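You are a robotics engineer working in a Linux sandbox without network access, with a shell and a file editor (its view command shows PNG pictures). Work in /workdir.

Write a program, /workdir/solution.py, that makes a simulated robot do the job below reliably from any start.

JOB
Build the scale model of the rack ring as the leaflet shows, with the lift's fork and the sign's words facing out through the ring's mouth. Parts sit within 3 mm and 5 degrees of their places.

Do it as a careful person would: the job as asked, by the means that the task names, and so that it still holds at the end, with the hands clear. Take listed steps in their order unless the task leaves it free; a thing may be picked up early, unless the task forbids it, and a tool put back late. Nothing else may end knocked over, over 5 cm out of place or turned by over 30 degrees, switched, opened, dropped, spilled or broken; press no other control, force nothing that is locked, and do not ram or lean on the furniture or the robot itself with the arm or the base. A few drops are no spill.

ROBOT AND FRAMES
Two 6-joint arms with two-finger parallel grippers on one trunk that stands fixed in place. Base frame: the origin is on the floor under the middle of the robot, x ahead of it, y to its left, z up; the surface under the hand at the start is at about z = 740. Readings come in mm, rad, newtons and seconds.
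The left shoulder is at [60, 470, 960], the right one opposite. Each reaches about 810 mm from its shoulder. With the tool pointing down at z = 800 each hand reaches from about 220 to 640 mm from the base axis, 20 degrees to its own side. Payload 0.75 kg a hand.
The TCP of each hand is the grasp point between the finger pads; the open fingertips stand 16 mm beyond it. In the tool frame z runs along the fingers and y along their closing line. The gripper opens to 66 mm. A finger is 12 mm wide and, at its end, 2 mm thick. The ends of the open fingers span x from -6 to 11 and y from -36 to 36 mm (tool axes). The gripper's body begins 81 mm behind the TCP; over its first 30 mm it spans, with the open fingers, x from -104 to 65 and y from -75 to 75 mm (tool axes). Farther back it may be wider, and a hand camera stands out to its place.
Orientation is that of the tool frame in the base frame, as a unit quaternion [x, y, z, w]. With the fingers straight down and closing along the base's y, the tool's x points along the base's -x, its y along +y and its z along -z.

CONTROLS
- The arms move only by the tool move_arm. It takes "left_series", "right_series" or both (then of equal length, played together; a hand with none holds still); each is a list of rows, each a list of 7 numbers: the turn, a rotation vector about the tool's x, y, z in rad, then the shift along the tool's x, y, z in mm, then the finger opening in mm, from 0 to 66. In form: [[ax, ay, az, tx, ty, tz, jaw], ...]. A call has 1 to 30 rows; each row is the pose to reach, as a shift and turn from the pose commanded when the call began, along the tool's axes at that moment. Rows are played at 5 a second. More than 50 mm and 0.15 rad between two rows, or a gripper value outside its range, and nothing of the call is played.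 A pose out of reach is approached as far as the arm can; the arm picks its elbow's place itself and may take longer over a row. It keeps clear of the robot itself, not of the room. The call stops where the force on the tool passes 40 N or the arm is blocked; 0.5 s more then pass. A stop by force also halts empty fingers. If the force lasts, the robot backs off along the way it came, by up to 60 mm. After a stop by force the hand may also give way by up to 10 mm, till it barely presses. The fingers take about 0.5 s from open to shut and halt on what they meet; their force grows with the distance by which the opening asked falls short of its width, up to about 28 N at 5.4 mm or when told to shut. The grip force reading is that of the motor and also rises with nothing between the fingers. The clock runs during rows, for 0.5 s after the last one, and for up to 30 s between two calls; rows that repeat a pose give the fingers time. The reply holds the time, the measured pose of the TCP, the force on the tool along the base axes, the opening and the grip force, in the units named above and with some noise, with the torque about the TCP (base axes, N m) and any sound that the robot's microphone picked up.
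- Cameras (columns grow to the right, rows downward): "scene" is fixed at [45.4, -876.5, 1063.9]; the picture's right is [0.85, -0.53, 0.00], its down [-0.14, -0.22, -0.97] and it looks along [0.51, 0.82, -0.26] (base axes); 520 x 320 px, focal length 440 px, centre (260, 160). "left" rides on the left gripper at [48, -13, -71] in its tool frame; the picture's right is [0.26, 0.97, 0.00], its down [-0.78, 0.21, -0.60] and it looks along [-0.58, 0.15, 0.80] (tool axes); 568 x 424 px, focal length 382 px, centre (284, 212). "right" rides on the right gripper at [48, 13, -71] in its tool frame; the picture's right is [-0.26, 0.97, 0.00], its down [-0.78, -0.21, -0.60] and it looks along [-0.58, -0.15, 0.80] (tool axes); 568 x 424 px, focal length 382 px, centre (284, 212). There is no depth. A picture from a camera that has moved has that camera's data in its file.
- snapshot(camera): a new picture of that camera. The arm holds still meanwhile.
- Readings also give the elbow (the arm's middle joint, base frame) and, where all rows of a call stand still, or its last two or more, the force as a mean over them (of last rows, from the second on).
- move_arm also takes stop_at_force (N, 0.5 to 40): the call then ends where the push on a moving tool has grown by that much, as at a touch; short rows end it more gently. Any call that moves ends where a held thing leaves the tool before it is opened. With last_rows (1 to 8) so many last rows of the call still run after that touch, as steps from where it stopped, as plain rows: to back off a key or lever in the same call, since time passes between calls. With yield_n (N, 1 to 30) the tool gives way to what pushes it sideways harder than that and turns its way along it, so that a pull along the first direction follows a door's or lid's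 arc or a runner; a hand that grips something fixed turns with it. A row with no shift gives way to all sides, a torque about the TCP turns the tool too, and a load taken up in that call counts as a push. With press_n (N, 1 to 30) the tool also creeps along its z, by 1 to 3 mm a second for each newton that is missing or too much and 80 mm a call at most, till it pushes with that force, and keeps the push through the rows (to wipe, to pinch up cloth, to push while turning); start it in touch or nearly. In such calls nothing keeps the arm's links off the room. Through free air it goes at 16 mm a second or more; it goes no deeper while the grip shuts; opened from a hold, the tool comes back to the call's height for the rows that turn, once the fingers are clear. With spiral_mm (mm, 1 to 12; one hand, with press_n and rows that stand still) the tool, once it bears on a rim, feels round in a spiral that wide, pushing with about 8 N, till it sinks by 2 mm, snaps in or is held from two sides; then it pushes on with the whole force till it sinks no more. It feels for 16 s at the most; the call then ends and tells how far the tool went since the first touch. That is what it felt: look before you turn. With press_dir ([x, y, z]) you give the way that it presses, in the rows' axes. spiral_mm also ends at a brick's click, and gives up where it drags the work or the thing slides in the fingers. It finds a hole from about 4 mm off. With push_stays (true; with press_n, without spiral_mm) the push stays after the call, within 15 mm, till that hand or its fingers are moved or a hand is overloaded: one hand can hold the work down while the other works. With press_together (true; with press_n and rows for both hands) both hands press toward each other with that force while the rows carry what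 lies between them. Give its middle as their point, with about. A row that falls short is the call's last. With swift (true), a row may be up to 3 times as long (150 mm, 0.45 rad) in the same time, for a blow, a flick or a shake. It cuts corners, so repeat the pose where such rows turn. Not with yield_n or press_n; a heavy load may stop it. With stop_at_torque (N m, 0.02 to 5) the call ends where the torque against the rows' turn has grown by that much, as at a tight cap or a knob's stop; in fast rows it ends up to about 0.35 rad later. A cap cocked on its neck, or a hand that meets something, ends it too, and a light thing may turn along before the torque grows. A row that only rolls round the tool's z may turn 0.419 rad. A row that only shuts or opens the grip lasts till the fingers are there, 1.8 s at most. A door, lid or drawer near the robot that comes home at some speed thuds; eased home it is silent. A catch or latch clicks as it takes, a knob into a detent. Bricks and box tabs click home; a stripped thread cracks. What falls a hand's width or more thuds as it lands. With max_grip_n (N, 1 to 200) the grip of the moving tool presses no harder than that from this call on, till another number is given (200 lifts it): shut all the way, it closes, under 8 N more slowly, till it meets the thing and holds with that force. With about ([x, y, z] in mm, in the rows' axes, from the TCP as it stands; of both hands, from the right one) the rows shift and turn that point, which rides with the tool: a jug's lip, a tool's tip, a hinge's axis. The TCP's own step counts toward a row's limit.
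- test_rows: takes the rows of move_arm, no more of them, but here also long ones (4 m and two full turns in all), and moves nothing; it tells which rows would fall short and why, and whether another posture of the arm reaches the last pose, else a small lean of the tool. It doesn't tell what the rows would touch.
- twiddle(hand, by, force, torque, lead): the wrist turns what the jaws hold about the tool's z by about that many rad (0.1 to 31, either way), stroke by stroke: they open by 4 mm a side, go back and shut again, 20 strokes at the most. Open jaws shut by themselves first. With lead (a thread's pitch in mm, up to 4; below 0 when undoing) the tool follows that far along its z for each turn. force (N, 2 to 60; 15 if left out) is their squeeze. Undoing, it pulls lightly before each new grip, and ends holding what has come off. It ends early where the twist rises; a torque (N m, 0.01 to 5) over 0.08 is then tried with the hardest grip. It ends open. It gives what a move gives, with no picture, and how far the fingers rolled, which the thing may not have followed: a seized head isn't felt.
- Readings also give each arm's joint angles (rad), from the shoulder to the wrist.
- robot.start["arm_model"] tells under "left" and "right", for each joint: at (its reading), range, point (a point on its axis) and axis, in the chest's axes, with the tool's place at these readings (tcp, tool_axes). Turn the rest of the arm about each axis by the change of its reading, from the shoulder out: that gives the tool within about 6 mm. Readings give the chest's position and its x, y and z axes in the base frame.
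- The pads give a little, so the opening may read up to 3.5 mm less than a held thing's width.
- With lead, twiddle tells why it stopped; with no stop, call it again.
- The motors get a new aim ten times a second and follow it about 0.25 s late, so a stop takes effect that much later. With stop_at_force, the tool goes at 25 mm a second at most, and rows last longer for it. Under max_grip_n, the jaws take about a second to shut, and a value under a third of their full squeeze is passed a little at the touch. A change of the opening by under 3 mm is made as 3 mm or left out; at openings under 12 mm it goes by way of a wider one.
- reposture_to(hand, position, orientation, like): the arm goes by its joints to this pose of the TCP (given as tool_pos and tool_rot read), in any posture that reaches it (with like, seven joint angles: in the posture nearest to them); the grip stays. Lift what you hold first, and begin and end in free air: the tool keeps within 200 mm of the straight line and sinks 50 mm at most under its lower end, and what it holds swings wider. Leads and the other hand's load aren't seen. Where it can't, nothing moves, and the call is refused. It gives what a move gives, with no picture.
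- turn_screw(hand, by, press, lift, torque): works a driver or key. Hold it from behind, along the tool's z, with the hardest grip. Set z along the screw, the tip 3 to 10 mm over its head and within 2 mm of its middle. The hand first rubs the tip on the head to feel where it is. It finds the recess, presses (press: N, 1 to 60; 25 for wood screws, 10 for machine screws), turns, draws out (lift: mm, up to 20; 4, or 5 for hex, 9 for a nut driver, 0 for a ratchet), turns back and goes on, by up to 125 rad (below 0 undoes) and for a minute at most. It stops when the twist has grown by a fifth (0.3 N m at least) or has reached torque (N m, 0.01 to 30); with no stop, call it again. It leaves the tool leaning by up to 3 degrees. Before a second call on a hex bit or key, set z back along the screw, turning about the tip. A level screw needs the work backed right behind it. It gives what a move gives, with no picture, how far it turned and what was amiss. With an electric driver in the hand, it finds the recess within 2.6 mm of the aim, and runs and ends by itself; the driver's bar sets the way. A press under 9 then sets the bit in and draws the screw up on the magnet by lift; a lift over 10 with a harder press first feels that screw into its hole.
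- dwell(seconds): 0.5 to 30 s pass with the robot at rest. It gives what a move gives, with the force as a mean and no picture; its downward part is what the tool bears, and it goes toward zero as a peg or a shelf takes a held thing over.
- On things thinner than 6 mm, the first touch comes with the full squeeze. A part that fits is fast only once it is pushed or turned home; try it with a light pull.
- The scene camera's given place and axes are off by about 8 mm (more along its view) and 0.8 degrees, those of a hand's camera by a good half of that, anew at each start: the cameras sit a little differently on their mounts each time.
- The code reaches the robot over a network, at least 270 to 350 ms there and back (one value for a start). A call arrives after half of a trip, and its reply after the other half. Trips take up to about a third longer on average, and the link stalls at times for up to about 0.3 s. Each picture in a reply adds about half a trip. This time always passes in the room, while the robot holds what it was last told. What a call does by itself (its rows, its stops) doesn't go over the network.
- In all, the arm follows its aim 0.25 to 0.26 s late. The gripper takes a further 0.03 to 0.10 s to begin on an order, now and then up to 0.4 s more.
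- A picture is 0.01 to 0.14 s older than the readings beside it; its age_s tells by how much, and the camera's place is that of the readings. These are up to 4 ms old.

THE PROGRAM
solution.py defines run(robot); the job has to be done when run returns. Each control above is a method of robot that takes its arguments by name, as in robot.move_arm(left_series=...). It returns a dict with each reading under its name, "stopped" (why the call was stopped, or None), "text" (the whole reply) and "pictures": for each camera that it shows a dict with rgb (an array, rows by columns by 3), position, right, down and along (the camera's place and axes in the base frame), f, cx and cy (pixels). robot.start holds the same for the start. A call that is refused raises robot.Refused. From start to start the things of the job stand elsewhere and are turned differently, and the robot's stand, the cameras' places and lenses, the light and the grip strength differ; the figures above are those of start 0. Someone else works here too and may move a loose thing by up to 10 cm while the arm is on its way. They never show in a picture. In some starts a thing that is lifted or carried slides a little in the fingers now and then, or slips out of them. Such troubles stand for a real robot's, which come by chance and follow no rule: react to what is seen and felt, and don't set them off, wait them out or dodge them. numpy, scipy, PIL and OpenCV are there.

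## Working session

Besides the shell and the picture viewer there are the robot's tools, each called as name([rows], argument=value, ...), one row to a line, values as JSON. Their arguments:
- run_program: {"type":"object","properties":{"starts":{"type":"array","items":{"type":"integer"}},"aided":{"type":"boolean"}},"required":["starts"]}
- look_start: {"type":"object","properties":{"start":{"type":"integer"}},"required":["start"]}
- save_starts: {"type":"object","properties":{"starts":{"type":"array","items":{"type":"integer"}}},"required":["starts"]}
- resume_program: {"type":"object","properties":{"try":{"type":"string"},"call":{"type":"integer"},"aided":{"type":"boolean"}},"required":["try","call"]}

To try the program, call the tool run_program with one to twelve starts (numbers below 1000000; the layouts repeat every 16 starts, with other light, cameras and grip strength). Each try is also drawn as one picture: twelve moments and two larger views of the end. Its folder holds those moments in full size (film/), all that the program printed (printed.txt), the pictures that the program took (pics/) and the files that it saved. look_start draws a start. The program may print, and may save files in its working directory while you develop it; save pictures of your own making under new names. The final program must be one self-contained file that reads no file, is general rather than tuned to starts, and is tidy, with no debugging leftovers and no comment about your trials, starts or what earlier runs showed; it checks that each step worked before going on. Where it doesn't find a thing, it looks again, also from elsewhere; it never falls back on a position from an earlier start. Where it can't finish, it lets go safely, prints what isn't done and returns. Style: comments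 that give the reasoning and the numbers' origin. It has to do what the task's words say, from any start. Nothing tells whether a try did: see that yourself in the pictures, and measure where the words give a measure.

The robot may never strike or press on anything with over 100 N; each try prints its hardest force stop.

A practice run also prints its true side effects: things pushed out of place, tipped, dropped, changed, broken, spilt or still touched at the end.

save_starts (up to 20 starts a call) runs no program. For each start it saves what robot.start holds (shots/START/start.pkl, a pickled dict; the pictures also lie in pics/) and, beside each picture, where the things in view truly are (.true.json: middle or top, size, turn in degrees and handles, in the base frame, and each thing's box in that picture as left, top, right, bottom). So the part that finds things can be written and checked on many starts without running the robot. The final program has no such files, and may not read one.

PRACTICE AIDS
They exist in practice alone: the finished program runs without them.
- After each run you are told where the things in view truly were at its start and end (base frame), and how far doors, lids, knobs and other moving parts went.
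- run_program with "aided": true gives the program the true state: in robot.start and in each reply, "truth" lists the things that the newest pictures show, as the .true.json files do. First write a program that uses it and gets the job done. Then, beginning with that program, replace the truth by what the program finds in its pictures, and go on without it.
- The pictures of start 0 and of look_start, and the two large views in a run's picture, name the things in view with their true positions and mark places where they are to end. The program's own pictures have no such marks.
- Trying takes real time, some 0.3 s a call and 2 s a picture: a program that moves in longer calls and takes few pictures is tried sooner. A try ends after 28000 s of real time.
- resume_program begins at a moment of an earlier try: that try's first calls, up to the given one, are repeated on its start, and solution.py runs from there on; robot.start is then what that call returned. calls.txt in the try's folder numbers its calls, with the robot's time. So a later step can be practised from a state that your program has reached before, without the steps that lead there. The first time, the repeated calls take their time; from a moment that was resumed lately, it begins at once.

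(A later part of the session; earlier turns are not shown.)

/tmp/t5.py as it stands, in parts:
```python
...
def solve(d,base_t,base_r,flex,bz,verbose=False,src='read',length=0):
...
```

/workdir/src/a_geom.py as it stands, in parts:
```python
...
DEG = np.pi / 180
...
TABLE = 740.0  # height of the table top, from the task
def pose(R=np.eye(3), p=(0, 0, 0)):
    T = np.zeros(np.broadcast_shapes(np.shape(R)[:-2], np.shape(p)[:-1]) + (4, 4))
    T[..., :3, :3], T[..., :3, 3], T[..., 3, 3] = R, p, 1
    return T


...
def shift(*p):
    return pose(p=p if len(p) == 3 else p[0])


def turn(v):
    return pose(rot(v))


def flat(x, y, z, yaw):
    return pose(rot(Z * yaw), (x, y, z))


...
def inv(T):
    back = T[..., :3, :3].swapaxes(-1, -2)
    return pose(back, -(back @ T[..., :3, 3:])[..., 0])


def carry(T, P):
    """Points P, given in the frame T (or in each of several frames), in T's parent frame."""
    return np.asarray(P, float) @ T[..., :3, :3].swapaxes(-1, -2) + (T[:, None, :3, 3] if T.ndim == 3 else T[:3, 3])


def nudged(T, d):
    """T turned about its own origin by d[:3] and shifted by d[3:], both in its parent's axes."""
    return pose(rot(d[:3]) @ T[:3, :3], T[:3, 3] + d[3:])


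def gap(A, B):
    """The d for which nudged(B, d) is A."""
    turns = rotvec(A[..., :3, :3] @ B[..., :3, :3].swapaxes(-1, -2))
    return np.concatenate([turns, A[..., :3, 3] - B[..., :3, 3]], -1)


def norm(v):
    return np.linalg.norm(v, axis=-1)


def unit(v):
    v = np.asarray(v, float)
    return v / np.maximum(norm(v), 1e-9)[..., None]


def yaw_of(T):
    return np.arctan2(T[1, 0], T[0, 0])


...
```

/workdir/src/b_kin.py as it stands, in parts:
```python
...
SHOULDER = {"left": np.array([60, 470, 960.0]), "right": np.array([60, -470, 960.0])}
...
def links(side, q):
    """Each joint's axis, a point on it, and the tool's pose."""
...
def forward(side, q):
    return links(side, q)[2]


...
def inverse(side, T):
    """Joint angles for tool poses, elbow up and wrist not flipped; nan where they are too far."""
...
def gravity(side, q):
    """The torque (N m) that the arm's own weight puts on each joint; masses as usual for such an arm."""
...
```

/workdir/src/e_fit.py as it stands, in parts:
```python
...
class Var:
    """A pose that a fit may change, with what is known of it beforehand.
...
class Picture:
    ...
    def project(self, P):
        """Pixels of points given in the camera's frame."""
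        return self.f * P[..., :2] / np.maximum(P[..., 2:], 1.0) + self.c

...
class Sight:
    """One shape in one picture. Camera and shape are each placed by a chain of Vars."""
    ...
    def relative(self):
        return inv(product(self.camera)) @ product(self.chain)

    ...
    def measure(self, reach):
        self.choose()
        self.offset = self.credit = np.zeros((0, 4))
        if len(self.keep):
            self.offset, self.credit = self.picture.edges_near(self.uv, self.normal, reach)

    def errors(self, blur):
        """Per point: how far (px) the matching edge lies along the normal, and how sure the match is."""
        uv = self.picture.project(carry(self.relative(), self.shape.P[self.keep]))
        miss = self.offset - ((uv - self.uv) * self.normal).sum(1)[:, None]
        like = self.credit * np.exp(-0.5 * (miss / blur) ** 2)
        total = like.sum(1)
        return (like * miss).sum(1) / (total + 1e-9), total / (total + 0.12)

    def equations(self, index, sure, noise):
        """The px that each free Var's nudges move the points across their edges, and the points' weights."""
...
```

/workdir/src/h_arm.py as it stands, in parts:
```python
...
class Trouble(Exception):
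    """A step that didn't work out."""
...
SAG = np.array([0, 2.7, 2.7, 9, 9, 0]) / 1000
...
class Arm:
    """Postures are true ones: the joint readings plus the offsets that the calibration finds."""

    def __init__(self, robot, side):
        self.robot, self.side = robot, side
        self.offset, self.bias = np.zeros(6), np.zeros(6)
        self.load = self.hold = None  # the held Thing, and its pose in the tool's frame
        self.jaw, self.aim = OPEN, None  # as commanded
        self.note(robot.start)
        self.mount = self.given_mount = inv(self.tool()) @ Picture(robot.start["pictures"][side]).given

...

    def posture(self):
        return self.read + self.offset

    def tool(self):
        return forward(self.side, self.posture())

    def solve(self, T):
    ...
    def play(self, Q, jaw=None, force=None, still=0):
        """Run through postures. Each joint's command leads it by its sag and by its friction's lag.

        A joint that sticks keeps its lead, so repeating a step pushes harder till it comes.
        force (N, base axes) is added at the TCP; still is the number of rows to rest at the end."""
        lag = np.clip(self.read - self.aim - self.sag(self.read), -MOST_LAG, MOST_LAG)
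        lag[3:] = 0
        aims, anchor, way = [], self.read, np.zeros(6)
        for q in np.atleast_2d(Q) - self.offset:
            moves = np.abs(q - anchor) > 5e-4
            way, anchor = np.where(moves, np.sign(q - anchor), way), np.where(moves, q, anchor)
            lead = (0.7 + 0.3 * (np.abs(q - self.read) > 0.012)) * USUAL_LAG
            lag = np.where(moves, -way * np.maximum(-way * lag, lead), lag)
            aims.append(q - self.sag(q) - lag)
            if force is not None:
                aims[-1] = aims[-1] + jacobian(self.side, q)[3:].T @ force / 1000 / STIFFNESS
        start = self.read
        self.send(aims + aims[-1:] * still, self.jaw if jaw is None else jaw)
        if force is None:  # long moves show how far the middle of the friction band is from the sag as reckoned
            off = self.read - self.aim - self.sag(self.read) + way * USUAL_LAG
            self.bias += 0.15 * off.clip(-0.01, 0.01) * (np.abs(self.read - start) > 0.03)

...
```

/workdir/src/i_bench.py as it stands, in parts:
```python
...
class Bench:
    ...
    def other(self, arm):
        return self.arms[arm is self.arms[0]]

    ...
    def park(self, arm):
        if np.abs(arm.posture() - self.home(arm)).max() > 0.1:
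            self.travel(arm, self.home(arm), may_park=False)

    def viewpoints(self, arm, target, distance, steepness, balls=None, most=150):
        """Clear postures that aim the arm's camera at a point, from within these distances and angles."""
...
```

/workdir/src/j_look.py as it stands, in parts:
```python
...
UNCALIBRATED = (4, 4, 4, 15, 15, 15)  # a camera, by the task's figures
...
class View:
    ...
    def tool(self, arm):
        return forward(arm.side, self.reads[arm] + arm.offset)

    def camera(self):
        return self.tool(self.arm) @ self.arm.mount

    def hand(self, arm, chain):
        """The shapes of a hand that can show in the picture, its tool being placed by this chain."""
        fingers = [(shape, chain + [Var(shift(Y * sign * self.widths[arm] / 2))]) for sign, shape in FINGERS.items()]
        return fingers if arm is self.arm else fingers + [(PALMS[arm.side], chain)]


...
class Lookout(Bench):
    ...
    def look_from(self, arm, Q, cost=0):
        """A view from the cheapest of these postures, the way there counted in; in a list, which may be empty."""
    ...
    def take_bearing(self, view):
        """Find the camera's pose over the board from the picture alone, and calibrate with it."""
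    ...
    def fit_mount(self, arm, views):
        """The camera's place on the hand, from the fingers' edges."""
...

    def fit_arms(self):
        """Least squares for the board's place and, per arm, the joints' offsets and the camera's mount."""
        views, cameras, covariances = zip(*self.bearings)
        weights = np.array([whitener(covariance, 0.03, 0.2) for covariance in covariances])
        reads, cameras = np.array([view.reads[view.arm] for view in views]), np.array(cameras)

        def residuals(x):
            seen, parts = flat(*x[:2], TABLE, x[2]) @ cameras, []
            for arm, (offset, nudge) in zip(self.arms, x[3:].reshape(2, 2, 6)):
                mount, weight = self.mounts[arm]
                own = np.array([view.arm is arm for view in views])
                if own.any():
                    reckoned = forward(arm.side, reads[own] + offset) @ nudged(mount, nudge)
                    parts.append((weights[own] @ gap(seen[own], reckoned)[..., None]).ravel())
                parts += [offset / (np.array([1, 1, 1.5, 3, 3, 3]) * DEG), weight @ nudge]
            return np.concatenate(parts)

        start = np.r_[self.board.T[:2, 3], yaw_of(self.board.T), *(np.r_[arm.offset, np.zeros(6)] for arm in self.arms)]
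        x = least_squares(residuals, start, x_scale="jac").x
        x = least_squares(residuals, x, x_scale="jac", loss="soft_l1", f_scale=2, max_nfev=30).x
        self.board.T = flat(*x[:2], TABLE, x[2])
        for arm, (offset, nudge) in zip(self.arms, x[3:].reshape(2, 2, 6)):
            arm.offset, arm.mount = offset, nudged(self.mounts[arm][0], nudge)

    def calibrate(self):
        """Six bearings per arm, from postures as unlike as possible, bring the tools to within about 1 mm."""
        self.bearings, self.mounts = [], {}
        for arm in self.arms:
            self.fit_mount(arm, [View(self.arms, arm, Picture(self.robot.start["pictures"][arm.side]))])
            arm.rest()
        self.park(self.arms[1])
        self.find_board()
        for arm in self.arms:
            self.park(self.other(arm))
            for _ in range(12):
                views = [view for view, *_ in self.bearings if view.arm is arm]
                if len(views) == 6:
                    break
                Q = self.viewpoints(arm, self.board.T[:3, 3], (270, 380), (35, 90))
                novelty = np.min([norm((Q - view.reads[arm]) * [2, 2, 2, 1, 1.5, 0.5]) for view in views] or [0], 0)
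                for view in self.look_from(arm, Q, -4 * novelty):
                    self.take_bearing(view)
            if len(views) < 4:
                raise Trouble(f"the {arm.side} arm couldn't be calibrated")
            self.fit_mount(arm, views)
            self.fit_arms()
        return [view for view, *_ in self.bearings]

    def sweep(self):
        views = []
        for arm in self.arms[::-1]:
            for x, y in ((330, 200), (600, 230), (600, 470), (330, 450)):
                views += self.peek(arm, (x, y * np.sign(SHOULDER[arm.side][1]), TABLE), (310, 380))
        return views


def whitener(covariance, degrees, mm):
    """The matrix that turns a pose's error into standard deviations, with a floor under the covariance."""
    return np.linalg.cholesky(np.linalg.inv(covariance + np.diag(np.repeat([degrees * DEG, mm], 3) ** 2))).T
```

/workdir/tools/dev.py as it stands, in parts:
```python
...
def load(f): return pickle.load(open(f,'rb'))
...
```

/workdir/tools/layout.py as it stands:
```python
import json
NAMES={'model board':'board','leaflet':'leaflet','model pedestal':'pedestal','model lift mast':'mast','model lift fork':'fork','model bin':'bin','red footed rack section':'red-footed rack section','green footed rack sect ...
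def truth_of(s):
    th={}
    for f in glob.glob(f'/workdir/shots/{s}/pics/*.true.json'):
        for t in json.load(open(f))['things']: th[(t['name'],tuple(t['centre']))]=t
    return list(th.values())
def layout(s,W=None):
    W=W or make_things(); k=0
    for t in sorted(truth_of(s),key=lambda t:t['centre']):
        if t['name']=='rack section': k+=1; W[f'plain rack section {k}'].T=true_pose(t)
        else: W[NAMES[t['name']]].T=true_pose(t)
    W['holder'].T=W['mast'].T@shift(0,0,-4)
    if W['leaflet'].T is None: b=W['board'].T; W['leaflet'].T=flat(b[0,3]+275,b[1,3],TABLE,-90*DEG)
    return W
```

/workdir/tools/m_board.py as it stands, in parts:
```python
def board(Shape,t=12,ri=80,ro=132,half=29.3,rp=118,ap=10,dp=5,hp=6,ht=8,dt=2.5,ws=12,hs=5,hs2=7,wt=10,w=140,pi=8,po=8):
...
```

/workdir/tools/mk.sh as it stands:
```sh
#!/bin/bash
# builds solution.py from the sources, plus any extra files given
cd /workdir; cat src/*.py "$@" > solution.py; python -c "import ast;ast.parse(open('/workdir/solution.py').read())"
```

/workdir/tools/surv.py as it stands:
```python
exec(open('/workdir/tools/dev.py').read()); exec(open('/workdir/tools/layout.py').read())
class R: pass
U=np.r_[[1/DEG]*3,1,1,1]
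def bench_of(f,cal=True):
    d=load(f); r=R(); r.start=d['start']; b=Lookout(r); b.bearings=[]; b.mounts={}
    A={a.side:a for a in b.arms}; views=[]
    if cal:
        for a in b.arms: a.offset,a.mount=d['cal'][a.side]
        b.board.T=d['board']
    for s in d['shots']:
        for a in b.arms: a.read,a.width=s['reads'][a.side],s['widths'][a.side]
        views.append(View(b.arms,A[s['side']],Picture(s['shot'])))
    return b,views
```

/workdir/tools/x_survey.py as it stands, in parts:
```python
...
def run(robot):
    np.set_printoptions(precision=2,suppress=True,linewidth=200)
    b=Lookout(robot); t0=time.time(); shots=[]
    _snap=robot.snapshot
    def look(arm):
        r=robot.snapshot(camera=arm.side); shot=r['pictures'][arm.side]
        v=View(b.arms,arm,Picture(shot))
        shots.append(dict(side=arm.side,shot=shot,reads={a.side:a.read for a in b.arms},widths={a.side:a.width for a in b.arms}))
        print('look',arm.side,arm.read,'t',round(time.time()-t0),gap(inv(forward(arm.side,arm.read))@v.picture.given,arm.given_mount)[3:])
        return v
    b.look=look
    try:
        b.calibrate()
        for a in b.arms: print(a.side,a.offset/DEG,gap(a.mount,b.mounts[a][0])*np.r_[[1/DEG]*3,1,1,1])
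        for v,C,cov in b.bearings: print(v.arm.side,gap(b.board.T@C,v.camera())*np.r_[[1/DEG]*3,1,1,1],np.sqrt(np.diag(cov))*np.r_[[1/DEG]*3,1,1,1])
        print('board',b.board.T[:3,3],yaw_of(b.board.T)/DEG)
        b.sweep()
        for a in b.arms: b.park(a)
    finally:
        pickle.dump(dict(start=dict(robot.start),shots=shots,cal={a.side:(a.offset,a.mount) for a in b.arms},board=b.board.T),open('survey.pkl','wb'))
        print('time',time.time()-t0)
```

```bash
cd /workdir && cat > /tmp/t6.py <<'E'
exec(open('/workdir/tools/surv.py').read())
for s in (0,2,3,5):
    b,vs=bench_of(f'runs/013_start{s}/survey.pkl')
    for a in b.arms: b.fit_mount(a,[v for v in vs if v.arm is a][:6])
    b.fit_arms=lambda:None
    for v in vs[:12]: b.take_bearing(v)
    for a in b.arms:
        H=np.zeros((6,6)); g=np.zeros(6); rs=[]
        for v,C,cov in b.bearings:
            if v.arm is not a: continue
            cam=Var(b.board.T@C,UNCALIBRATED)
            S=Sight(v.picture,[cam],b.board.shape,[Var(b.board.T)],[(*p,1.5) for p in v.hand(a,[cam,Var(inv(a.mount))])])
            S.measure(3); miss,sure=S.errors(1.0); J,w=S.equations({cam:0},sure,0.3)
            d=S.uv-v.picture.c; n=S.normal; r2=(d**2).sum(1)/382**2
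            # edge bias: field edges (weight 1, at deck height) outward normal
            Pw=S.shape.P[S.keep]; rad=norm(Pw[:,:2]); 
            uv2=v.picture.project(carry(S.relative(),Pw+np.c_[unit(Pw[:,:2]),0*rad]))-S.uv
            K=np.c_[(d*n).sum(1)/100,n,(d*n).sum(1)*r2/100,(uv2*n).sum(1)*(np.abs(rad-132.3)<0.7),(uv2*n).sum(1)*(np.abs(rad-80)<0.5)]
            A=np.c_[J,K]; HH=A.T@(w[:,None]*A); gg=A.T@(w*miss)
            Hi=np.linalg.inv(HH[:6,:6]); H+=HH[6:,6:]-HH[6:,:6]@Hi@HH[:6,6:]; g+=gg[6:]-HH[6:,:6]@Hi@gg[:6]
            rs.append(np.sqrt((w*miss**2).sum()/w.sum()))
        print(s,a.side,'f% cx cy k1% dOuter dInner',np.linalg.solve(H,g),'+-',np.sqrt(np.diag(np.linalg.inv(H))),np.round(rs,2))
E
python /tmp/t6.py
```

```text
0 left f% cx cy k1% dOuter dInner [ 0.07 -0.21 -0.47  0.   -0.03  0.  ] +- [0.19 0.31 0.42 0.26 0.03 0.04] [0.18 0.16 0.15 0.16 0.19 0.15]
0 right f% cx cy k1% dOuter dInner [-0.74  0.26  0.04 -0.25  0.01 -0.07] +- [0.13 0.34 0.29 0.17 0.03 0.03] [0.24 0.2  0.23 0.22 0.24 0.16]
2 left f% cx cy k1% dOuter dInner [-0.22  0.02  0.23 -0.27  0.05 -0.07] +- [0.13 0.28 0.28 0.25 0.03 0.03] [0.18 0.16 0.19 0.23 0.19 0.18]
2 right f% cx cy k1% dOuter dInner [ 0.12  1.07  1.41 -0.47  0.48 -0.47] +- [0.37 0.3  1.2  0.37 0.03 0.04] [0.59 0.61 0.63 0.65 0.55 0.53]
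3 left f% cx cy k1% dOuter dInner [-0.37  0.44 -0.38 -0.2   0.11 -0.1 ] +- [0.13 0.34 0.26 0.19 0.03 0.03] [0.25 0.23 0.28 0.35 0.32 0.21]
3 right f% cx cy k1% dOuter dInner [-0.18 -0.01 -0.47  0.26 -0.01 -0.02] +- [0.11 0.25 0.25 0.23 0.03 0.03] [0.24 0.18 0.19 0.16 0.19 0.21]
5 left f% cx cy k1% dOuter dInner [-0.08 -0.42  0.42 -0.02 -0.06 -0.01] +- [0.15 0.29 0.27 0.17 0.03 0.03] [0.15 0.19 0.17 0.17 0.2  0.19]
5 right f% cx cy k1% dOuter dInner [-0.18  0.33  0.04 -0.1  -0.06  0.02] +- [0.11 0.23 0.23 0.18 0.03 0.03] [0.17 0.17 0.25 0.18 0.18 0.23]
```

```bash
cd /workdir && cat > tools/x_cal.py <<'E'


import pickle, time
def run(robot):
    b=Lookout(robot); aims={}
    _look=b.look
    def look(arm):
        v=_look(arm); v.aim=arm.aim; return v
    b.look=look
    b.calibrate(); b.fit_arms=lambda:None; out=[]
    for arm in b.arms[::-1]:
        b.park(b.other(arm))
        for k in range(26):
            reads=[v.reads[arm] for v,*_ in b.bearings if v.arm is arm]
            Q=b.viewpoints(arm,b.board.T[:3,3]+np.r_[b.rng.uniform(-50,50,2),0],(190,330),(30,90))
            nov=np.min([norm((Q-r)*[2,2,2,1,1.5,0.5]) for r in reads],0)
            for v in b.look_from(arm,Q,-6*nov): b.take_bearing(v)
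        b.fit_mount(arm,[v for v,*_ in b.bearings if v.arm is arm][::3])
    pickle.dump(dict(mounts={a.side:b.mounts[a] for a in b.arms},board=b.board.T,bear=[(v.arm.side,v.reads[v.arm],C,cov,v.aim) for v,C,cov in b.bearings]),open('bear.pkl','wb'))
    print(len(b.bearings))
E
tools/mk.sh tools/x_cal.py
```

```text
(no output)
```

run_program(starts=[0,5,7,9])

```text
start 0: the program ran to its end; ended at 363 s after 138 calls; force stops 0; side effects: none; picture: runs/014_start0/film.png
truly, at the start (base frame, mm): model board middle [454.0, -16.0, 750.0], turned -177.0 degrees; red footed rack section middle [361.0, 467.0, 800.0], turned -127.0 degrees; rack section middle [359.0, 260.0, 794.0], turned -23.0 degrees; rack section middle [545.0, 402.0, 794.0], turned -11.0 degrees; rack section middle [508.0, 233.0, 794.0], turned -138.0 degrees; green footed rack section middle [610.0, -384.0, 800.0], turned 82.0 degrees; model pedestal middle [506.0, -443.0, 753.0], turned 34.0 degrees; model lift mast middle [507.0, -230.0, 788.0], turned -90.0 degrees; model lift fork middle [655.0, -236.0, 749.0], turned -9.0 degrees; model bin middle [373.0, -389.0, 748.0], turned 45.0 degrees; model tie beam middle [353.0, -275.0, 744.0], turned -161.0 degrees; model sign middle [569.0, -230.0, 760.0], turned -90.0 degrees; leaflet middle [732.0, 82.0, 873.0], turned -89.0 degrees
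truly, at the end (base frame, mm): model board middle [454.0, -16.0, 750.0], turned -177.0 degrees; red footed rack section middle [361.0, 467.0, 800.0], turned -127.0 degrees; rack section middle [359.0, 260.0, 794.0], turned -23.0 degrees; rack section middle [545.0, 402.0, 794.0], turned -11.0 degrees; rack section middle [508.0, 233.0, 794.0], turned -138.0 degrees; green footed rack section middle [610.0, -384.0, 800.0], turned 82.0 degrees; model pedestal middle [506.0, -443.0, 753.0], turned 34.0 degrees; model lift mast middle [507.0, -230.0, 788.0], turned -90.0 degrees; model lift fork middle [655.0, -236.0, 749.0], turned -9.0 degrees; model bin middle [373.0, -389.0, 748.0], turned 45.0 degrees; model tie beam middle [353.0, -275.0, 744.0], turned -161.0 degrees; model sign middle [569.0, -230.0, 760.0], turned -90.0 degrees; leaflet middle [732.0, 82.0, 873.0], turned -89.0 degrees
64

start 5: the program ran to its end; ended at 369 s after 141 calls; force stops 0; side effects: none; picture: runs/014_start5/film.png
truly, at the start (base frame, mm): model board middle [380.0, -64.0, 750.0], turned -9.0 degrees; red footed rack section middle [434.0, 270.0, 800.0], turned 145.0 degrees; rack section middle [279.0, 293.0, 794.0], turned 147.0 degrees; rack section middle [392.0, 161.0, 794.0], turned -174.0 degrees; rack section middle [642.0, 150.0, 794.0], turned 94.0 degrees; green footed rack section middle [541.0, -521.0, 800.0], turned 126.0 degrees; model pedestal middle [327.0, -290.0, 753.0], turned -150.0 degrees; model lift mast middle [457.0, -280.0, 788.0], turned -90.0 degrees; model lift fork middle [284.0, -369.0, 749.0], turned -136.0 degrees; model bin middle [251.0, -296.0, 748.0], turned -179.0 degrees; model tie beam middle [330.0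, -567.0, 744.0], turned 11.0 degrees; model sign middle [519.0, -280.0, 760.0], turned -90.0 degrees; leaflet middle [723.0, -164.0, 873.0], turned -93.0 degrees
truly, at the end (base frame, mm): model board middle [380.0, -64.0, 750.0], turned -9.0 degrees; red footed rack section middle [434.0, 270.0, 800.0], turned 145.0 degrees; rack section middle [279.0, 293.0, 794.0], turned 147.0 degrees; rack section middle [392.0, 161.0, 794.0], turned -174.0 degrees; rack section middle [642.0, 150.0, 794.0], turned 94.0 degrees; green footed rack section middle [541.0, -521.0, 800.0], turned 126.0 degrees; model pedestal middle [327.0, -290.0, 753.0], turned -150.0 degrees; model lift mast middle [457.0, -280.0, 788.0], turned -90.0 degrees; model lift fork middle [284.0, -369.0, 749.0], turned -136.0 degrees; model bin middle [251.0, -296.0, 748.0], turned -179.0 degrees; model tie beam middle [330.0, -567.0, 744.0], turned 11.0 degrees; model sign middle [519.0, -280.0, 760.0], turned -90.0 degrees; leaflet middle [723.0, -164.0, 873.0], turned -93.0 degrees
64

start 7: the program ran to its end; ended at 372 s after 139 calls; force stops 0; side effects: none; picture: runs/014_start7/film.png
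truly, at the start (base frame, mm): model board middle [544.0, 36.0, 750.0], turned -91.0 degrees; red footed rack section middle [402.0, 559.0, 800.0], turned 94.0 degrees; rack section middle [419.0, 308.0, 794.0], turned 144.0 degrees; rack section middle [591.0, 279.0, 794.0], turned 160.0 degrees; rack section middle [590.0, 439.0, 794.0], turned -119.0 degrees; green footed rack section middle [680.0, -369.0, 800.0], turned 104.0 degrees; model pedestal middle [578.0, -309.0, 753.0], turned -11.0 degrees; model lift mast middle [557.0, -180.0, 788.0], turned -90.0 degrees; model lift fork middle [373.0, -236.0, 749.0], turned 162.0 degrees; model bin middle [391.0, -344.0, 748.0], turned -162.0 degrees; model tie beam middle [485.0, -415.0, 744.0], turned 121.0 degrees; model sign middle [619.0, -180.0, 760.0], turned -90.0 degrees
truly, at the end (base frame, mm): model board middle [544.0, 36.0, 750.0], turned -91.0 degrees; red footed rack section middle [402.0, 559.0, 800.0], turned 94.0 degrees; rack section middle [419.0, 308.0, 794.0], turned 144.0 degrees; rack section middle [591.0, 279.0, 794.0], turned 160.0 degrees; rack section middle [590.0, 439.0, 794.0], turned -119.0 degrees; green footed rack section middle [680.0, -369.0, 800.0], turned 104.0 degrees; model pedestal middle [578.0, -309.0, 753.0], turned -11.0 degrees; model lift mast middle [557.0, -180.0, 788.0], turned -90.0 degrees; model lift fork middle [373.0, -236.0, 749.0], turned 162.0 degrees; model bin middle [391.0, -344.0, 748.0], turned -162.0 degrees; model tie beam middle [485.0, -415.0, 744.0], turned 121.0 degrees; model sign middle [619.0, -180.0, 760.0], turned -90.0 degrees; leaflet middle [864.0, 92.0, 873.0], turned -96.0 degrees
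64

start 9: the program ran to its end; ended at 396 s after 142 calls; force stops 0; side effects: none; picture: runs/014_start9/film.png
truly, at the start (base frame, mm): model board middle [443.0, -12.0, 750.0], turned -90.0 degrees; red footed rack section middle [324.0, 468.0, 800.0], turned -155.0 degrees; rack section middle [269.0, 215.0, 794.0], turned 133.0 degrees; rack section middle [387.0, 261.0, 794.0], turned -93.0 degrees; rack section middle [534.0, 312.0, 794.0], turned -72.0 degrees; green footed rack section middle [573.0, -426.0, 800.0], turned 59.0 degrees; model pedestal middle [320.0, -291.0, 753.0], turned 176.0 degrees; model lift mast middle [457.0, -230.0, 788.0], turned -90.0 degrees; model lift fork middle [608.0, -295.0, 749.0], turned 145.0 degrees; model bin middle [311.0, -198.0, 748.0], turned -121.0 degrees; model tie beam middle [367.0, -445.0, 744.0], turned 71.0 degrees; model sign middle [519.0, -230.0, 760.0], turned -90.0 degrees; leaflet middle [705.0, 24.0, 873.0], turned -92.0 degrees
truly, at the end (base frame, mm): model board middle [443.0, -12.0, 750.0], turned -90.0 degrees; red footed rack section middle [324.0, 468.0, 800.0], turned -155.0 degrees; rack section middle [269.0, 215.0, 794.0], turned 133.0 degrees; rack section middle [387.0, 261.0, 794.0], turned -93.0 degrees; rack section middle [534.0, 312.0, 794.0], turned -72.0 degrees; green footed rack section middle [573.0, -426.0, 800.0], turned 59.0 degrees; model pedestal middle [320.0, -291.0, 753.0], turned 176.0 degrees; model lift mast middle [457.0, -230.0, 788.0], turned -90.0 degrees; model lift fork middle [608.0, -295.0, 749.0], turned 145.0 degrees; model bin middle [311.0, -198.0, 748.0], turned -121.0 degrees; model tie beam middle [367.0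, -445.0, 744.0], turned 71.0 degrees; model sign middle [519.0, -230.0, 760.0], turned -90.0 degrees; leaflet middle [705.0, 24.0, 873.0], turned -92.0 degrees
64
```

```bash
cd /workdir && cat > /tmp/t7.py <<'E'
exec(open('/workdir/tools/surv.py').read())
GROUPS=dict(d=[3*DEG]*6,M=[DEG]*3+[5]*3,br=[DEG]*3,bt=[5]*3,flex=[0.01]*6,lash=[0.01]*6,gl=[0.01]*6,len=[3]*3,gain=[0.02]*6,sin=[0.01]*6,cos=[0.01]*6,scale=[0.01],tilt=[0.01]*15,off=[2]*15,lag=[0.5]*6)
def fk(side,q,p):
    T=None
    ax,pts,T=links(side,q)
    T=shift(p['len'][0]*unit(pts[:,2]-pts[:,1])+p['len'][1]*unit(pts[:,3]-pts[:,2])+p['len'][2]*T[:,:3,2])@T
    if p['tilt'].any() or p['off'].any():
        for j in range(5):
            a=ax[:,j]; b=unit(np.cross(a,ax[:,j+1])) if j!=1 else unit(np.cross(a,pts[:,2]-pts[:,1])); c=np.cross(a,b)
            v=p['tilt'][3*j]*b+p['tilt'][3*j+1]*c; t=p['off'][3*j]*a+p['off'][3*j+1]*b+p['off'][3*j+2]*c
            T=shift(pts[:,j+1]+t)@pose(Rotation.from_rotvec(v).as_matrix())@shift(-pts[:,j+1])@T
    return nudged(shift(SHOULDER[side]),np.r_[p['br'],p['bt']])@shift(-SHOULDER[side])@T
def solve(d,true,side,groups,show=()):
    bs=[c for c in d['bear'] if c[0]==side]
    q=np.array([c[1] for c in bs]); C=np.array([c[2] for c in bs]); W=np.array([whitener(c[3],0.02,0.1) for c in bs])
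    G=np.array([gravity(side,c[1]) for c in bs]); e=q-np.array([c[4] for c in bs]); f=e-SAG*G
    pri=np.concatenate([GROUPS[g] for g in groups]+[[1e3,1e3,1]]); 
    def unpack(x):
        p={g:np.zeros(len(v)) for g,v in GROUPS.items()}; k=0
        for g in groups: p[g]=x[k:k+len(GROUPS[g])]; k+=len(GROUPS[g])
        return p
    def res(x,raw=False):
        p=unpack(x); Cs=C.copy(); Cs[:,:3,3]*=1+p['scale']
        B=flat(true[0,3]+x[-3],true[1,3]+x[-2],TABLE,yaw_of(true)+x[-1])
        qq=q+p['d']+p['flex']*G+p['lash']*np.sign(f)+p['gl']*np.tanh(G/0.05)+p['gain']*q+p['sin']*np.sin(q)+p['cos']*np.cos(q)+p['lag']*f
        r=gap(B@Cs,fk(side,qq,p)@nudged(d['mounts'][side][0],p['M']))
        return r if raw else np.r_[(W@r[...,None]).ravel(),x/pri,d['mounts'][side][1]@p['M']]
    s=least_squares(res,np.zeros(len(pri)),x_scale=np.minimum(pri,5),loss='soft_l1',f_scale=2,max_nfev=40); r=res(s.x,True); p=unpack(s.x)
    return s.cost,np.median(np.abs(r),0)*1.48*U,p,s.x[-3:]
if __name__=='__main__':
  for extra in ([],['br'],['bt'],['br','bt'],['flex'],['lash'],['gl'],['len'],['gain'],['sin','cos'],['scale'],['tilt'],['off'],['lag']):
    row=[]
    for s in (0,5,7,9):
        d=load(f'runs/014_start{s}/bear.pkl'); true=layout(s)['board'].T
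        for side in ('left','right'): row.append(round(solve(d,true,side,['d','M']+extra)[0]))
    print(extra,row,sum(row))
E
python /tmp/t7.py
```

```text
[] [377, 484, 259, 712, 296, 302, 269, 203] 2902
['br'] [206, 178, 202, 369, 189, 207, 203, 186] 1740
['bt'] [372, 465, 258, 711, 283, 302, 265, 199] 2855
['br', 'bt'] [195, 170, 199, 365, 186, 207, 198, 173] 1693
['flex'] [367, 464, 244, 693, 243, 278, 259, 189] 2737
['lash'] [369, 470, 243, 693, 263, 285, 249, 193] 2765
['gl'] [374, 468, 246, 698, 263, 272, 267, 197] 2785
['len'] [354, 461, 237, 698, 268, 290, 245, 188] 2741
['gain'] [369, 463, 235, 682, 250, 283, 255, 188] 2725
['sin', 'cos'] [352, 458, 226, 643, 233, 275, 241, 172] 2600
['scale'] [375, 483, 245, 711, 295, 297, 262, 202] 2870
['tilt'] [311, 366, 220, 505, 264, 246, 223, 179] 2314
['off'] [284, 365, 221, 572, 246, 243, 205, 186] 2322
['lag'] [357, 465, 242, 690, 275, 287, 254, 188] 2758
```

```bash
cd /workdir && cat > /tmp/t8.py <<'E'
__name__='x'; exec(open('/tmp/t7.py').read())
Ds={s:(load(f'runs/014_start{s}/bear.pkl'),layout(s)['board'].T) for s in (0,5,7,9)}
for extra in (['flex'],['lash'],['gl'],['len'],['gain'],['scale'],['tilt'],['off'],['tilt','off'],['lag']):
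    row=[round(solve(d,true,side,['d','M','br']+extra)[0]) for d,true in Ds.values() for side in ('left','right')]
    print(extra,row,sum(row))
for s,(d,true) in Ds.items():
    for side in ('left','right'):
        c,r,p,B=solve(d,true,side,['d','M','br','tilt','off','gl'])
        print(s,side,round(c),r,'br',p['br']/DEG,'B',B*[1,1,1/DEG],'M',p['M']*U,'\n    tilt',p['tilt'].reshape(5,3)[:,:2].ravel()/DEG,'gl',p['gl']/DEG)
E
python /tmp/t8.py
```

```text
['flex'] [200, 164, 198, 352, 166, 194, 191, 183] 1648
['lash'] [198, 159, 194, 364, 171, 195, 191, 180] 1652
['gl'] [204, 168, 200, 363, 175, 195, 199, 185] 1689
['len'] [174, 157, 172, 352, 175, 189, 181, 162] 1562
['gain'] [197, 161, 186, 327, 177, 188, 186, 175] 1597
['scale'] [201, 177, 184, 369, 188, 197, 197, 184] 1697
['tilt'] [195, 170, 193, 230, 174, 200, 190, 171] 1523
['off'] [170, 153, 164, 308, 170, 177, 171, 160] 1473
['tilt', 'off'] [164, 145, 161, 202, 156, 175, 166, 145] 1314
['lag'] [193, 156, 192, 362, 174, 195, 190, 174] 1636
0 left 161 [0.04 0.05 0.04 0.24 0.23 0.17] br [-0.35  0.19 -0.18] B [-27.74 -24.74  -2.94] M [ 0.08 -0.03 -0.   -0.08  0.02  0.01] 
    tilt [-0.08 -0.12 -0.01 -0.05  0.05 -0.17 -0.01  0.04 -0.03  0.02] gl [ 0.   -0.01  0.   -0.01  0.   -0.03]
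0 right 136 [0.05 0.05 0.04 0.21 0.37 0.17] br [0.17 0.43 0.11] B [-15.96  12.45   1.62] M [ 0.04 -0.07 -0.03  0.1   0.15  0.01] 
    tilt [ 0.04 -0.21  0.04 -0.    0.01 -0.11  0.02 -0.04 -0.02  0.14] gl [ 0.   -0.02 -0.01 -0.   -0.   -0.08]
5 left 160 [0.05 0.04 0.04 0.17 0.15 0.18] br [-0.09 -0.27 -0.21] B [-19.25 -13.86  -1.82] M [-0.07 -0.05  0.06  0.06 -0.24  0.02] 
    tilt [ 0.02  0.56 -0.04  0.01  0.05  0.06  0.02 -0.41  0.03 -0.51] gl [-0.    0.03  0.01 -0.02 -0.01 -0.  ]
5 right 197 [0.07 0.05 0.05 0.27 0.28 0.18] br [0.41 0.3  0.25] B [-20.74  27.46   4.28] M [-0.05  0.02 -0.02  0.02  0.03  0.  ] 
    tilt [-0.08 -0.78  0.18  0.01  0.35 -0.8   0.05 -0.56 -0.01  0.91] gl [ 0.   -0.04 -0.01 -0.01 -0.02 -0.  ]
7 left 146 [0.06 0.04 0.05 0.23 0.28 0.2 ] br [ 0.16  0.48 -0.12] B [-7.83 -1.46 -0.45] M [-0.09  0.01  0.06 -0.02 -0.29  0.01] 
    tilt [-0.02 -0.02 -0.1  -0.03  0.15 -0.01  0.01 -0.2  -0.   -0.17] gl [ 0.   -0.01 -0.01 -0.   -0.03 -0.06]
7 right 163 [0.03 0.05 0.04 0.2  0.3  0.14] br [-0.05 -0.34 -0.11] B [ 6.19 -7.35 -1.34] M [ 0.09 -0.   -0.06 -0.08  0.2   0.01] 
    tilt [ 0.08 -0.05  0.1   0.    0.1  -0.01  0.04  0.03  0.02 -0.19] gl [-0.   -0.    0.02 -0.01 -0.03 -0.06]
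9 left 164 [0.04 0.05 0.06 0.18 0.26 0.16] br [-0.16  0.09 -0.02] B [ 9.31 -1.67  0.01] M [-0.06 -0.04  0.06 -0.04 -0.23  0.01] 
    tilt [-0.03  0.24  0.02  0.02  0.06 -0.05  0.03 -0.23  0.01  0.2 ] gl [ 0.    0.01 -0.    0.01 -0.   -0.02]
9 right 144 [0.07 0.06 0.03 0.23 0.27 0.21] br [ 0.16 -0.14 -0.05] B [ 0.11 -0.43 -0.38] M [ 0.   -0.07 -0.03  0.06  0.13  0.01] 
    tilt [-0.03 -0.22 -0.02 -0.1   0.1   0.03  0.09 -0.1   0.08 -0.37] gl [-0.   -0.   -0.   -0.01 -0.   -0.02]
```

```bash
cd /workdir && python - <<'E'
import pickle,json
d=pickle.load(open('shots/0/start.pkl','rb'))
m=d['arm_model']['left']
print({k:(v if k!='joints' else None) for k,v in m.items()} if isinstance(m,dict) else m)
print(json.dumps(m)[:1500])
E
```

```text
{'at': [0.92677, 0.39811, 0.0, 1.29992, 0.0, 1.46555, 0.92118], 'range': [[-3.05433, 3.05433], [-1.81514, 1.22173], [0.0, 0.0], [0.03491, 3.10669], [-3.05433, 3.05433], [-1.8326, 2.19911], [-3.05433, 3.05433]], 'point': [[60.0, 470.0, -48.1], [60.0, 470.0, 0.0], [60.0, 470.0, 0.0], [162.8, 333.1, 253.4], [281.9, 174.5, 228.1], [341.5, 95.1, 215.4], [340.1, 97.0, 110.7]], 'axis': [[0.0, 0.0, -1.0], [0.7997, 0.6004, 0.0], [0.0, 0.0, 0.0], [0.7997, 0.6004, 0.0], [-0.5956, 0.7932, 0.1269], [0.7997, 0.6004, 0.0], [0.0132, -0.0175, 0.9998]], 'slides': [False, False, False, False, False, False, False], 'tcp': [338.9, 98.6, 15.7], 'tool_axes': [[-0.9999, 0.0047, 0.0125], [0.0049, 0.9998, 0.0174], [-0.0124, 0.0175, -0.9998]]}
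{"at": [0.92677, 0.39811, 0.0, 1.29992, 0.0, 1.46555, 0.92118], "range": [[-3.05433, 3.05433], [-1.81514, 1.22173], [0.0, 0.0], [0.03491, 3.10669], [-3.05433, 3.05433], [-1.8326, 2.19911], [-3.05433, 3.05433]], "point": [[60.0, 470.0, -48.1], [60.0, 470.0, 0.0], [60.0, 470.0, 0.0], [162.8, 333.1, 253.4], [281.9, 174.5, 228.1], [341.5, 95.1, 215.4], [340.1, 97.0, 110.7]], "axis": [[0.0, 0.0, -1.0], [0.7997, 0.6004, 0.0], [0.0, 0.0, 0.0], [0.7997, 0.6004, 0.0], [-0.5956, 0.7932, 0.1269], [0.7997, 0.6004, 0.0], [0.0132, -0.0175, 0.9998]], "slides": [false, false, false, false, false, false, false], "tcp": [338.9, 98.6, 15.7], "tool_axes": [[-0.9999, 0.0047, 0.0125], [0.0049, 0.9998, 0.0174], [-0.0124, 0.0175, -0.9998]]}
```

```bash
cd /workdir && python - <<'E'
p='/workdir/src/h_arm.py'; s=open(p).read()
s=s.replace('''    """Postures are true ones: the joint readings plus the offsets that the calibration finds."""''','''    """Postures are true ones: the readings, corrected by the joints' offsets and the tilt of the arm's foot."""''')
s=s.replace("self.offset, self.bias = np.zeros(6), np.zeros(6)","self.offset, self.tilt, self.bias = np.zeros(6), np.zeros(2), np.zeros(6)")
s=s.replace('''    def posture(self):
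        return self.read + self.offset

    def tool(self):
        return forward(self.side, self.posture())
''','''    def stance(self):
        return shift(SHOULDER[self.side]) @ turn([*self.tilt, 0]) @ shift(-SHOULDER[self.side])

    def tool(self, read=None):
        return self.stance() @ forward(self.side, (self.read if read is None else read) + self.offset)

    def posture(self):
        return inverse(self.side, self.tool())
''')
s=s.replace("for q in np.atleast_2d(Q) - self.offset:","for q in inverse(self.side, inv(self.stance()) @ forward(self.side, np.atleast_2d(Q))) - self.offset:")
open(p,'w').write(s)
p='/workdir/src/j_look.py'; s=open(p).read()
s=s.replace("return forward(arm.side, self.reads[arm] + arm.offset)","return arm.tool(self.reads[arm])")
a=s.index('    def fit_arms'); b=s.index('    def calibrate')
s=s[:a]+'''    def fit_arms(self):
        """Least squares for the board's place and, per arm, its offsets, its tilt and its camera's mount."""
        views, cameras, covariances = zip(*self.bearings)
        weights = np.array([whitener(covariance, 0.03, 0.2) for covariance in covariances])
        reads, cameras = np.array([view.reads[view.arm] for view in views]), np.array(cameras)

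        def residuals(x):
            self.board.T, parts = flat(*x[:2], TABLE, x[2]), []
            for arm, values in zip(self.arms, x[3:].reshape(2, -1)):
                mount, weight = self.mounts[arm]
                arm.offset, arm.tilt, arm.mount = values[:6], values[6:8], nudged(mount, values[8:])
                own = np.array([view.arm is arm for view in views])
                if own.any():
                    misses = gap(self.board.T @ cameras[own], arm.tool(reads[own]) @ arm.mount)
                    parts.append((weights[own] @ misses[..., None]).ravel())
                parts += [values[:8] / DEG / [1, 0.7, 0.7, 3, 2, 3, 0.4, 0.4], weight @ values[8:]]
            return np.concatenate(parts)

        x = np.r_[self.board.T[:2, 3], yaw_of(self.board.T), *(np.r_[a.offset, a.tilt, np.zeros(6)] for a in self.arms)]
        for loss in ("linear", "soft_l1"):
            x = least_squares(residuals, x, x_scale="jac", loss=loss, f_scale=2, max_nfev=30).x
        residuals(x)

'''+s[b:]
a=s.index('        for arm in self.arms:\n            self.park(self.other(arm))'); b=s.index('    def sweep')
s=s[:a]+'''        for arm in self.arms:
            self.park(self.other(arm))
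            tried = [arm.posture()]
            for _ in range(14):
                Q = self.viewpoints(arm, self.board.T[:3, 3], (240, 360), (35, 90))
                novelty = norm((Q[:, None] - tried) * [2, 2, 2, 1, 1.5, 0.5]).min(1)
                for view in self.look_from(arm, Q, -4 * novelty):
                    tried.append(arm.posture())
                    self.take_bearing(view)
                views = [view for view, *_ in self.bearings if view.arm is arm]
                if len(views) == 7:
                    break
            if len(views) < 4:
                raise Trouble(f"the {arm.side} arm couldn't be calibrated")
            self.fit_mount(arm, views)
            self.fit_arms()
        return [view for view, *_ in self.bearings]

'''+s[b:]
s=s.replace('"""Six bearings per arm','"""Seven bearings per arm')
open(p,'w').write(s)
p='/workdir/tools/x_survey.py'; s=open(p).read()
s=s.replace("(a.offset,a.mount)","(a.offset,a.mount,a.tilt)")
s=s.replace("        print('look',","        if 0: print('look',").replace(",np.sqrt(np.diag(cov))*np.r_[[1/DEG]*3,1,1,1])",")")
s=s.replace("print(a.side,a.offset/DEG,","print(a.side,a.offset/DEG,a.tilt/DEG,").replace("        for v,C,cov in b.bearings: print(v.arm.side,gap(b.board.T@C,v.camera())*np.r_[[1/DEG]*3,1,1,1])","        print(len(shots),np.abs([gap(b.board.T@C,v.camera()) for v,C,cov in b.bearings]).max(0)*np.r_[[1/DEG]*3,1,1,1])")
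open(p,'w').write(s)
p='/workdir/tools/surv.py'; s=open(p).read()
s=s.replace("a.offset,a.mount=d['cal'][a.side]","a.offset,a.mount,a.tilt=d['cal'][a.side]")
open(p,'w').write(s)
E
tools/mk.sh tools/x_survey.py
```

```text
(no output)
```

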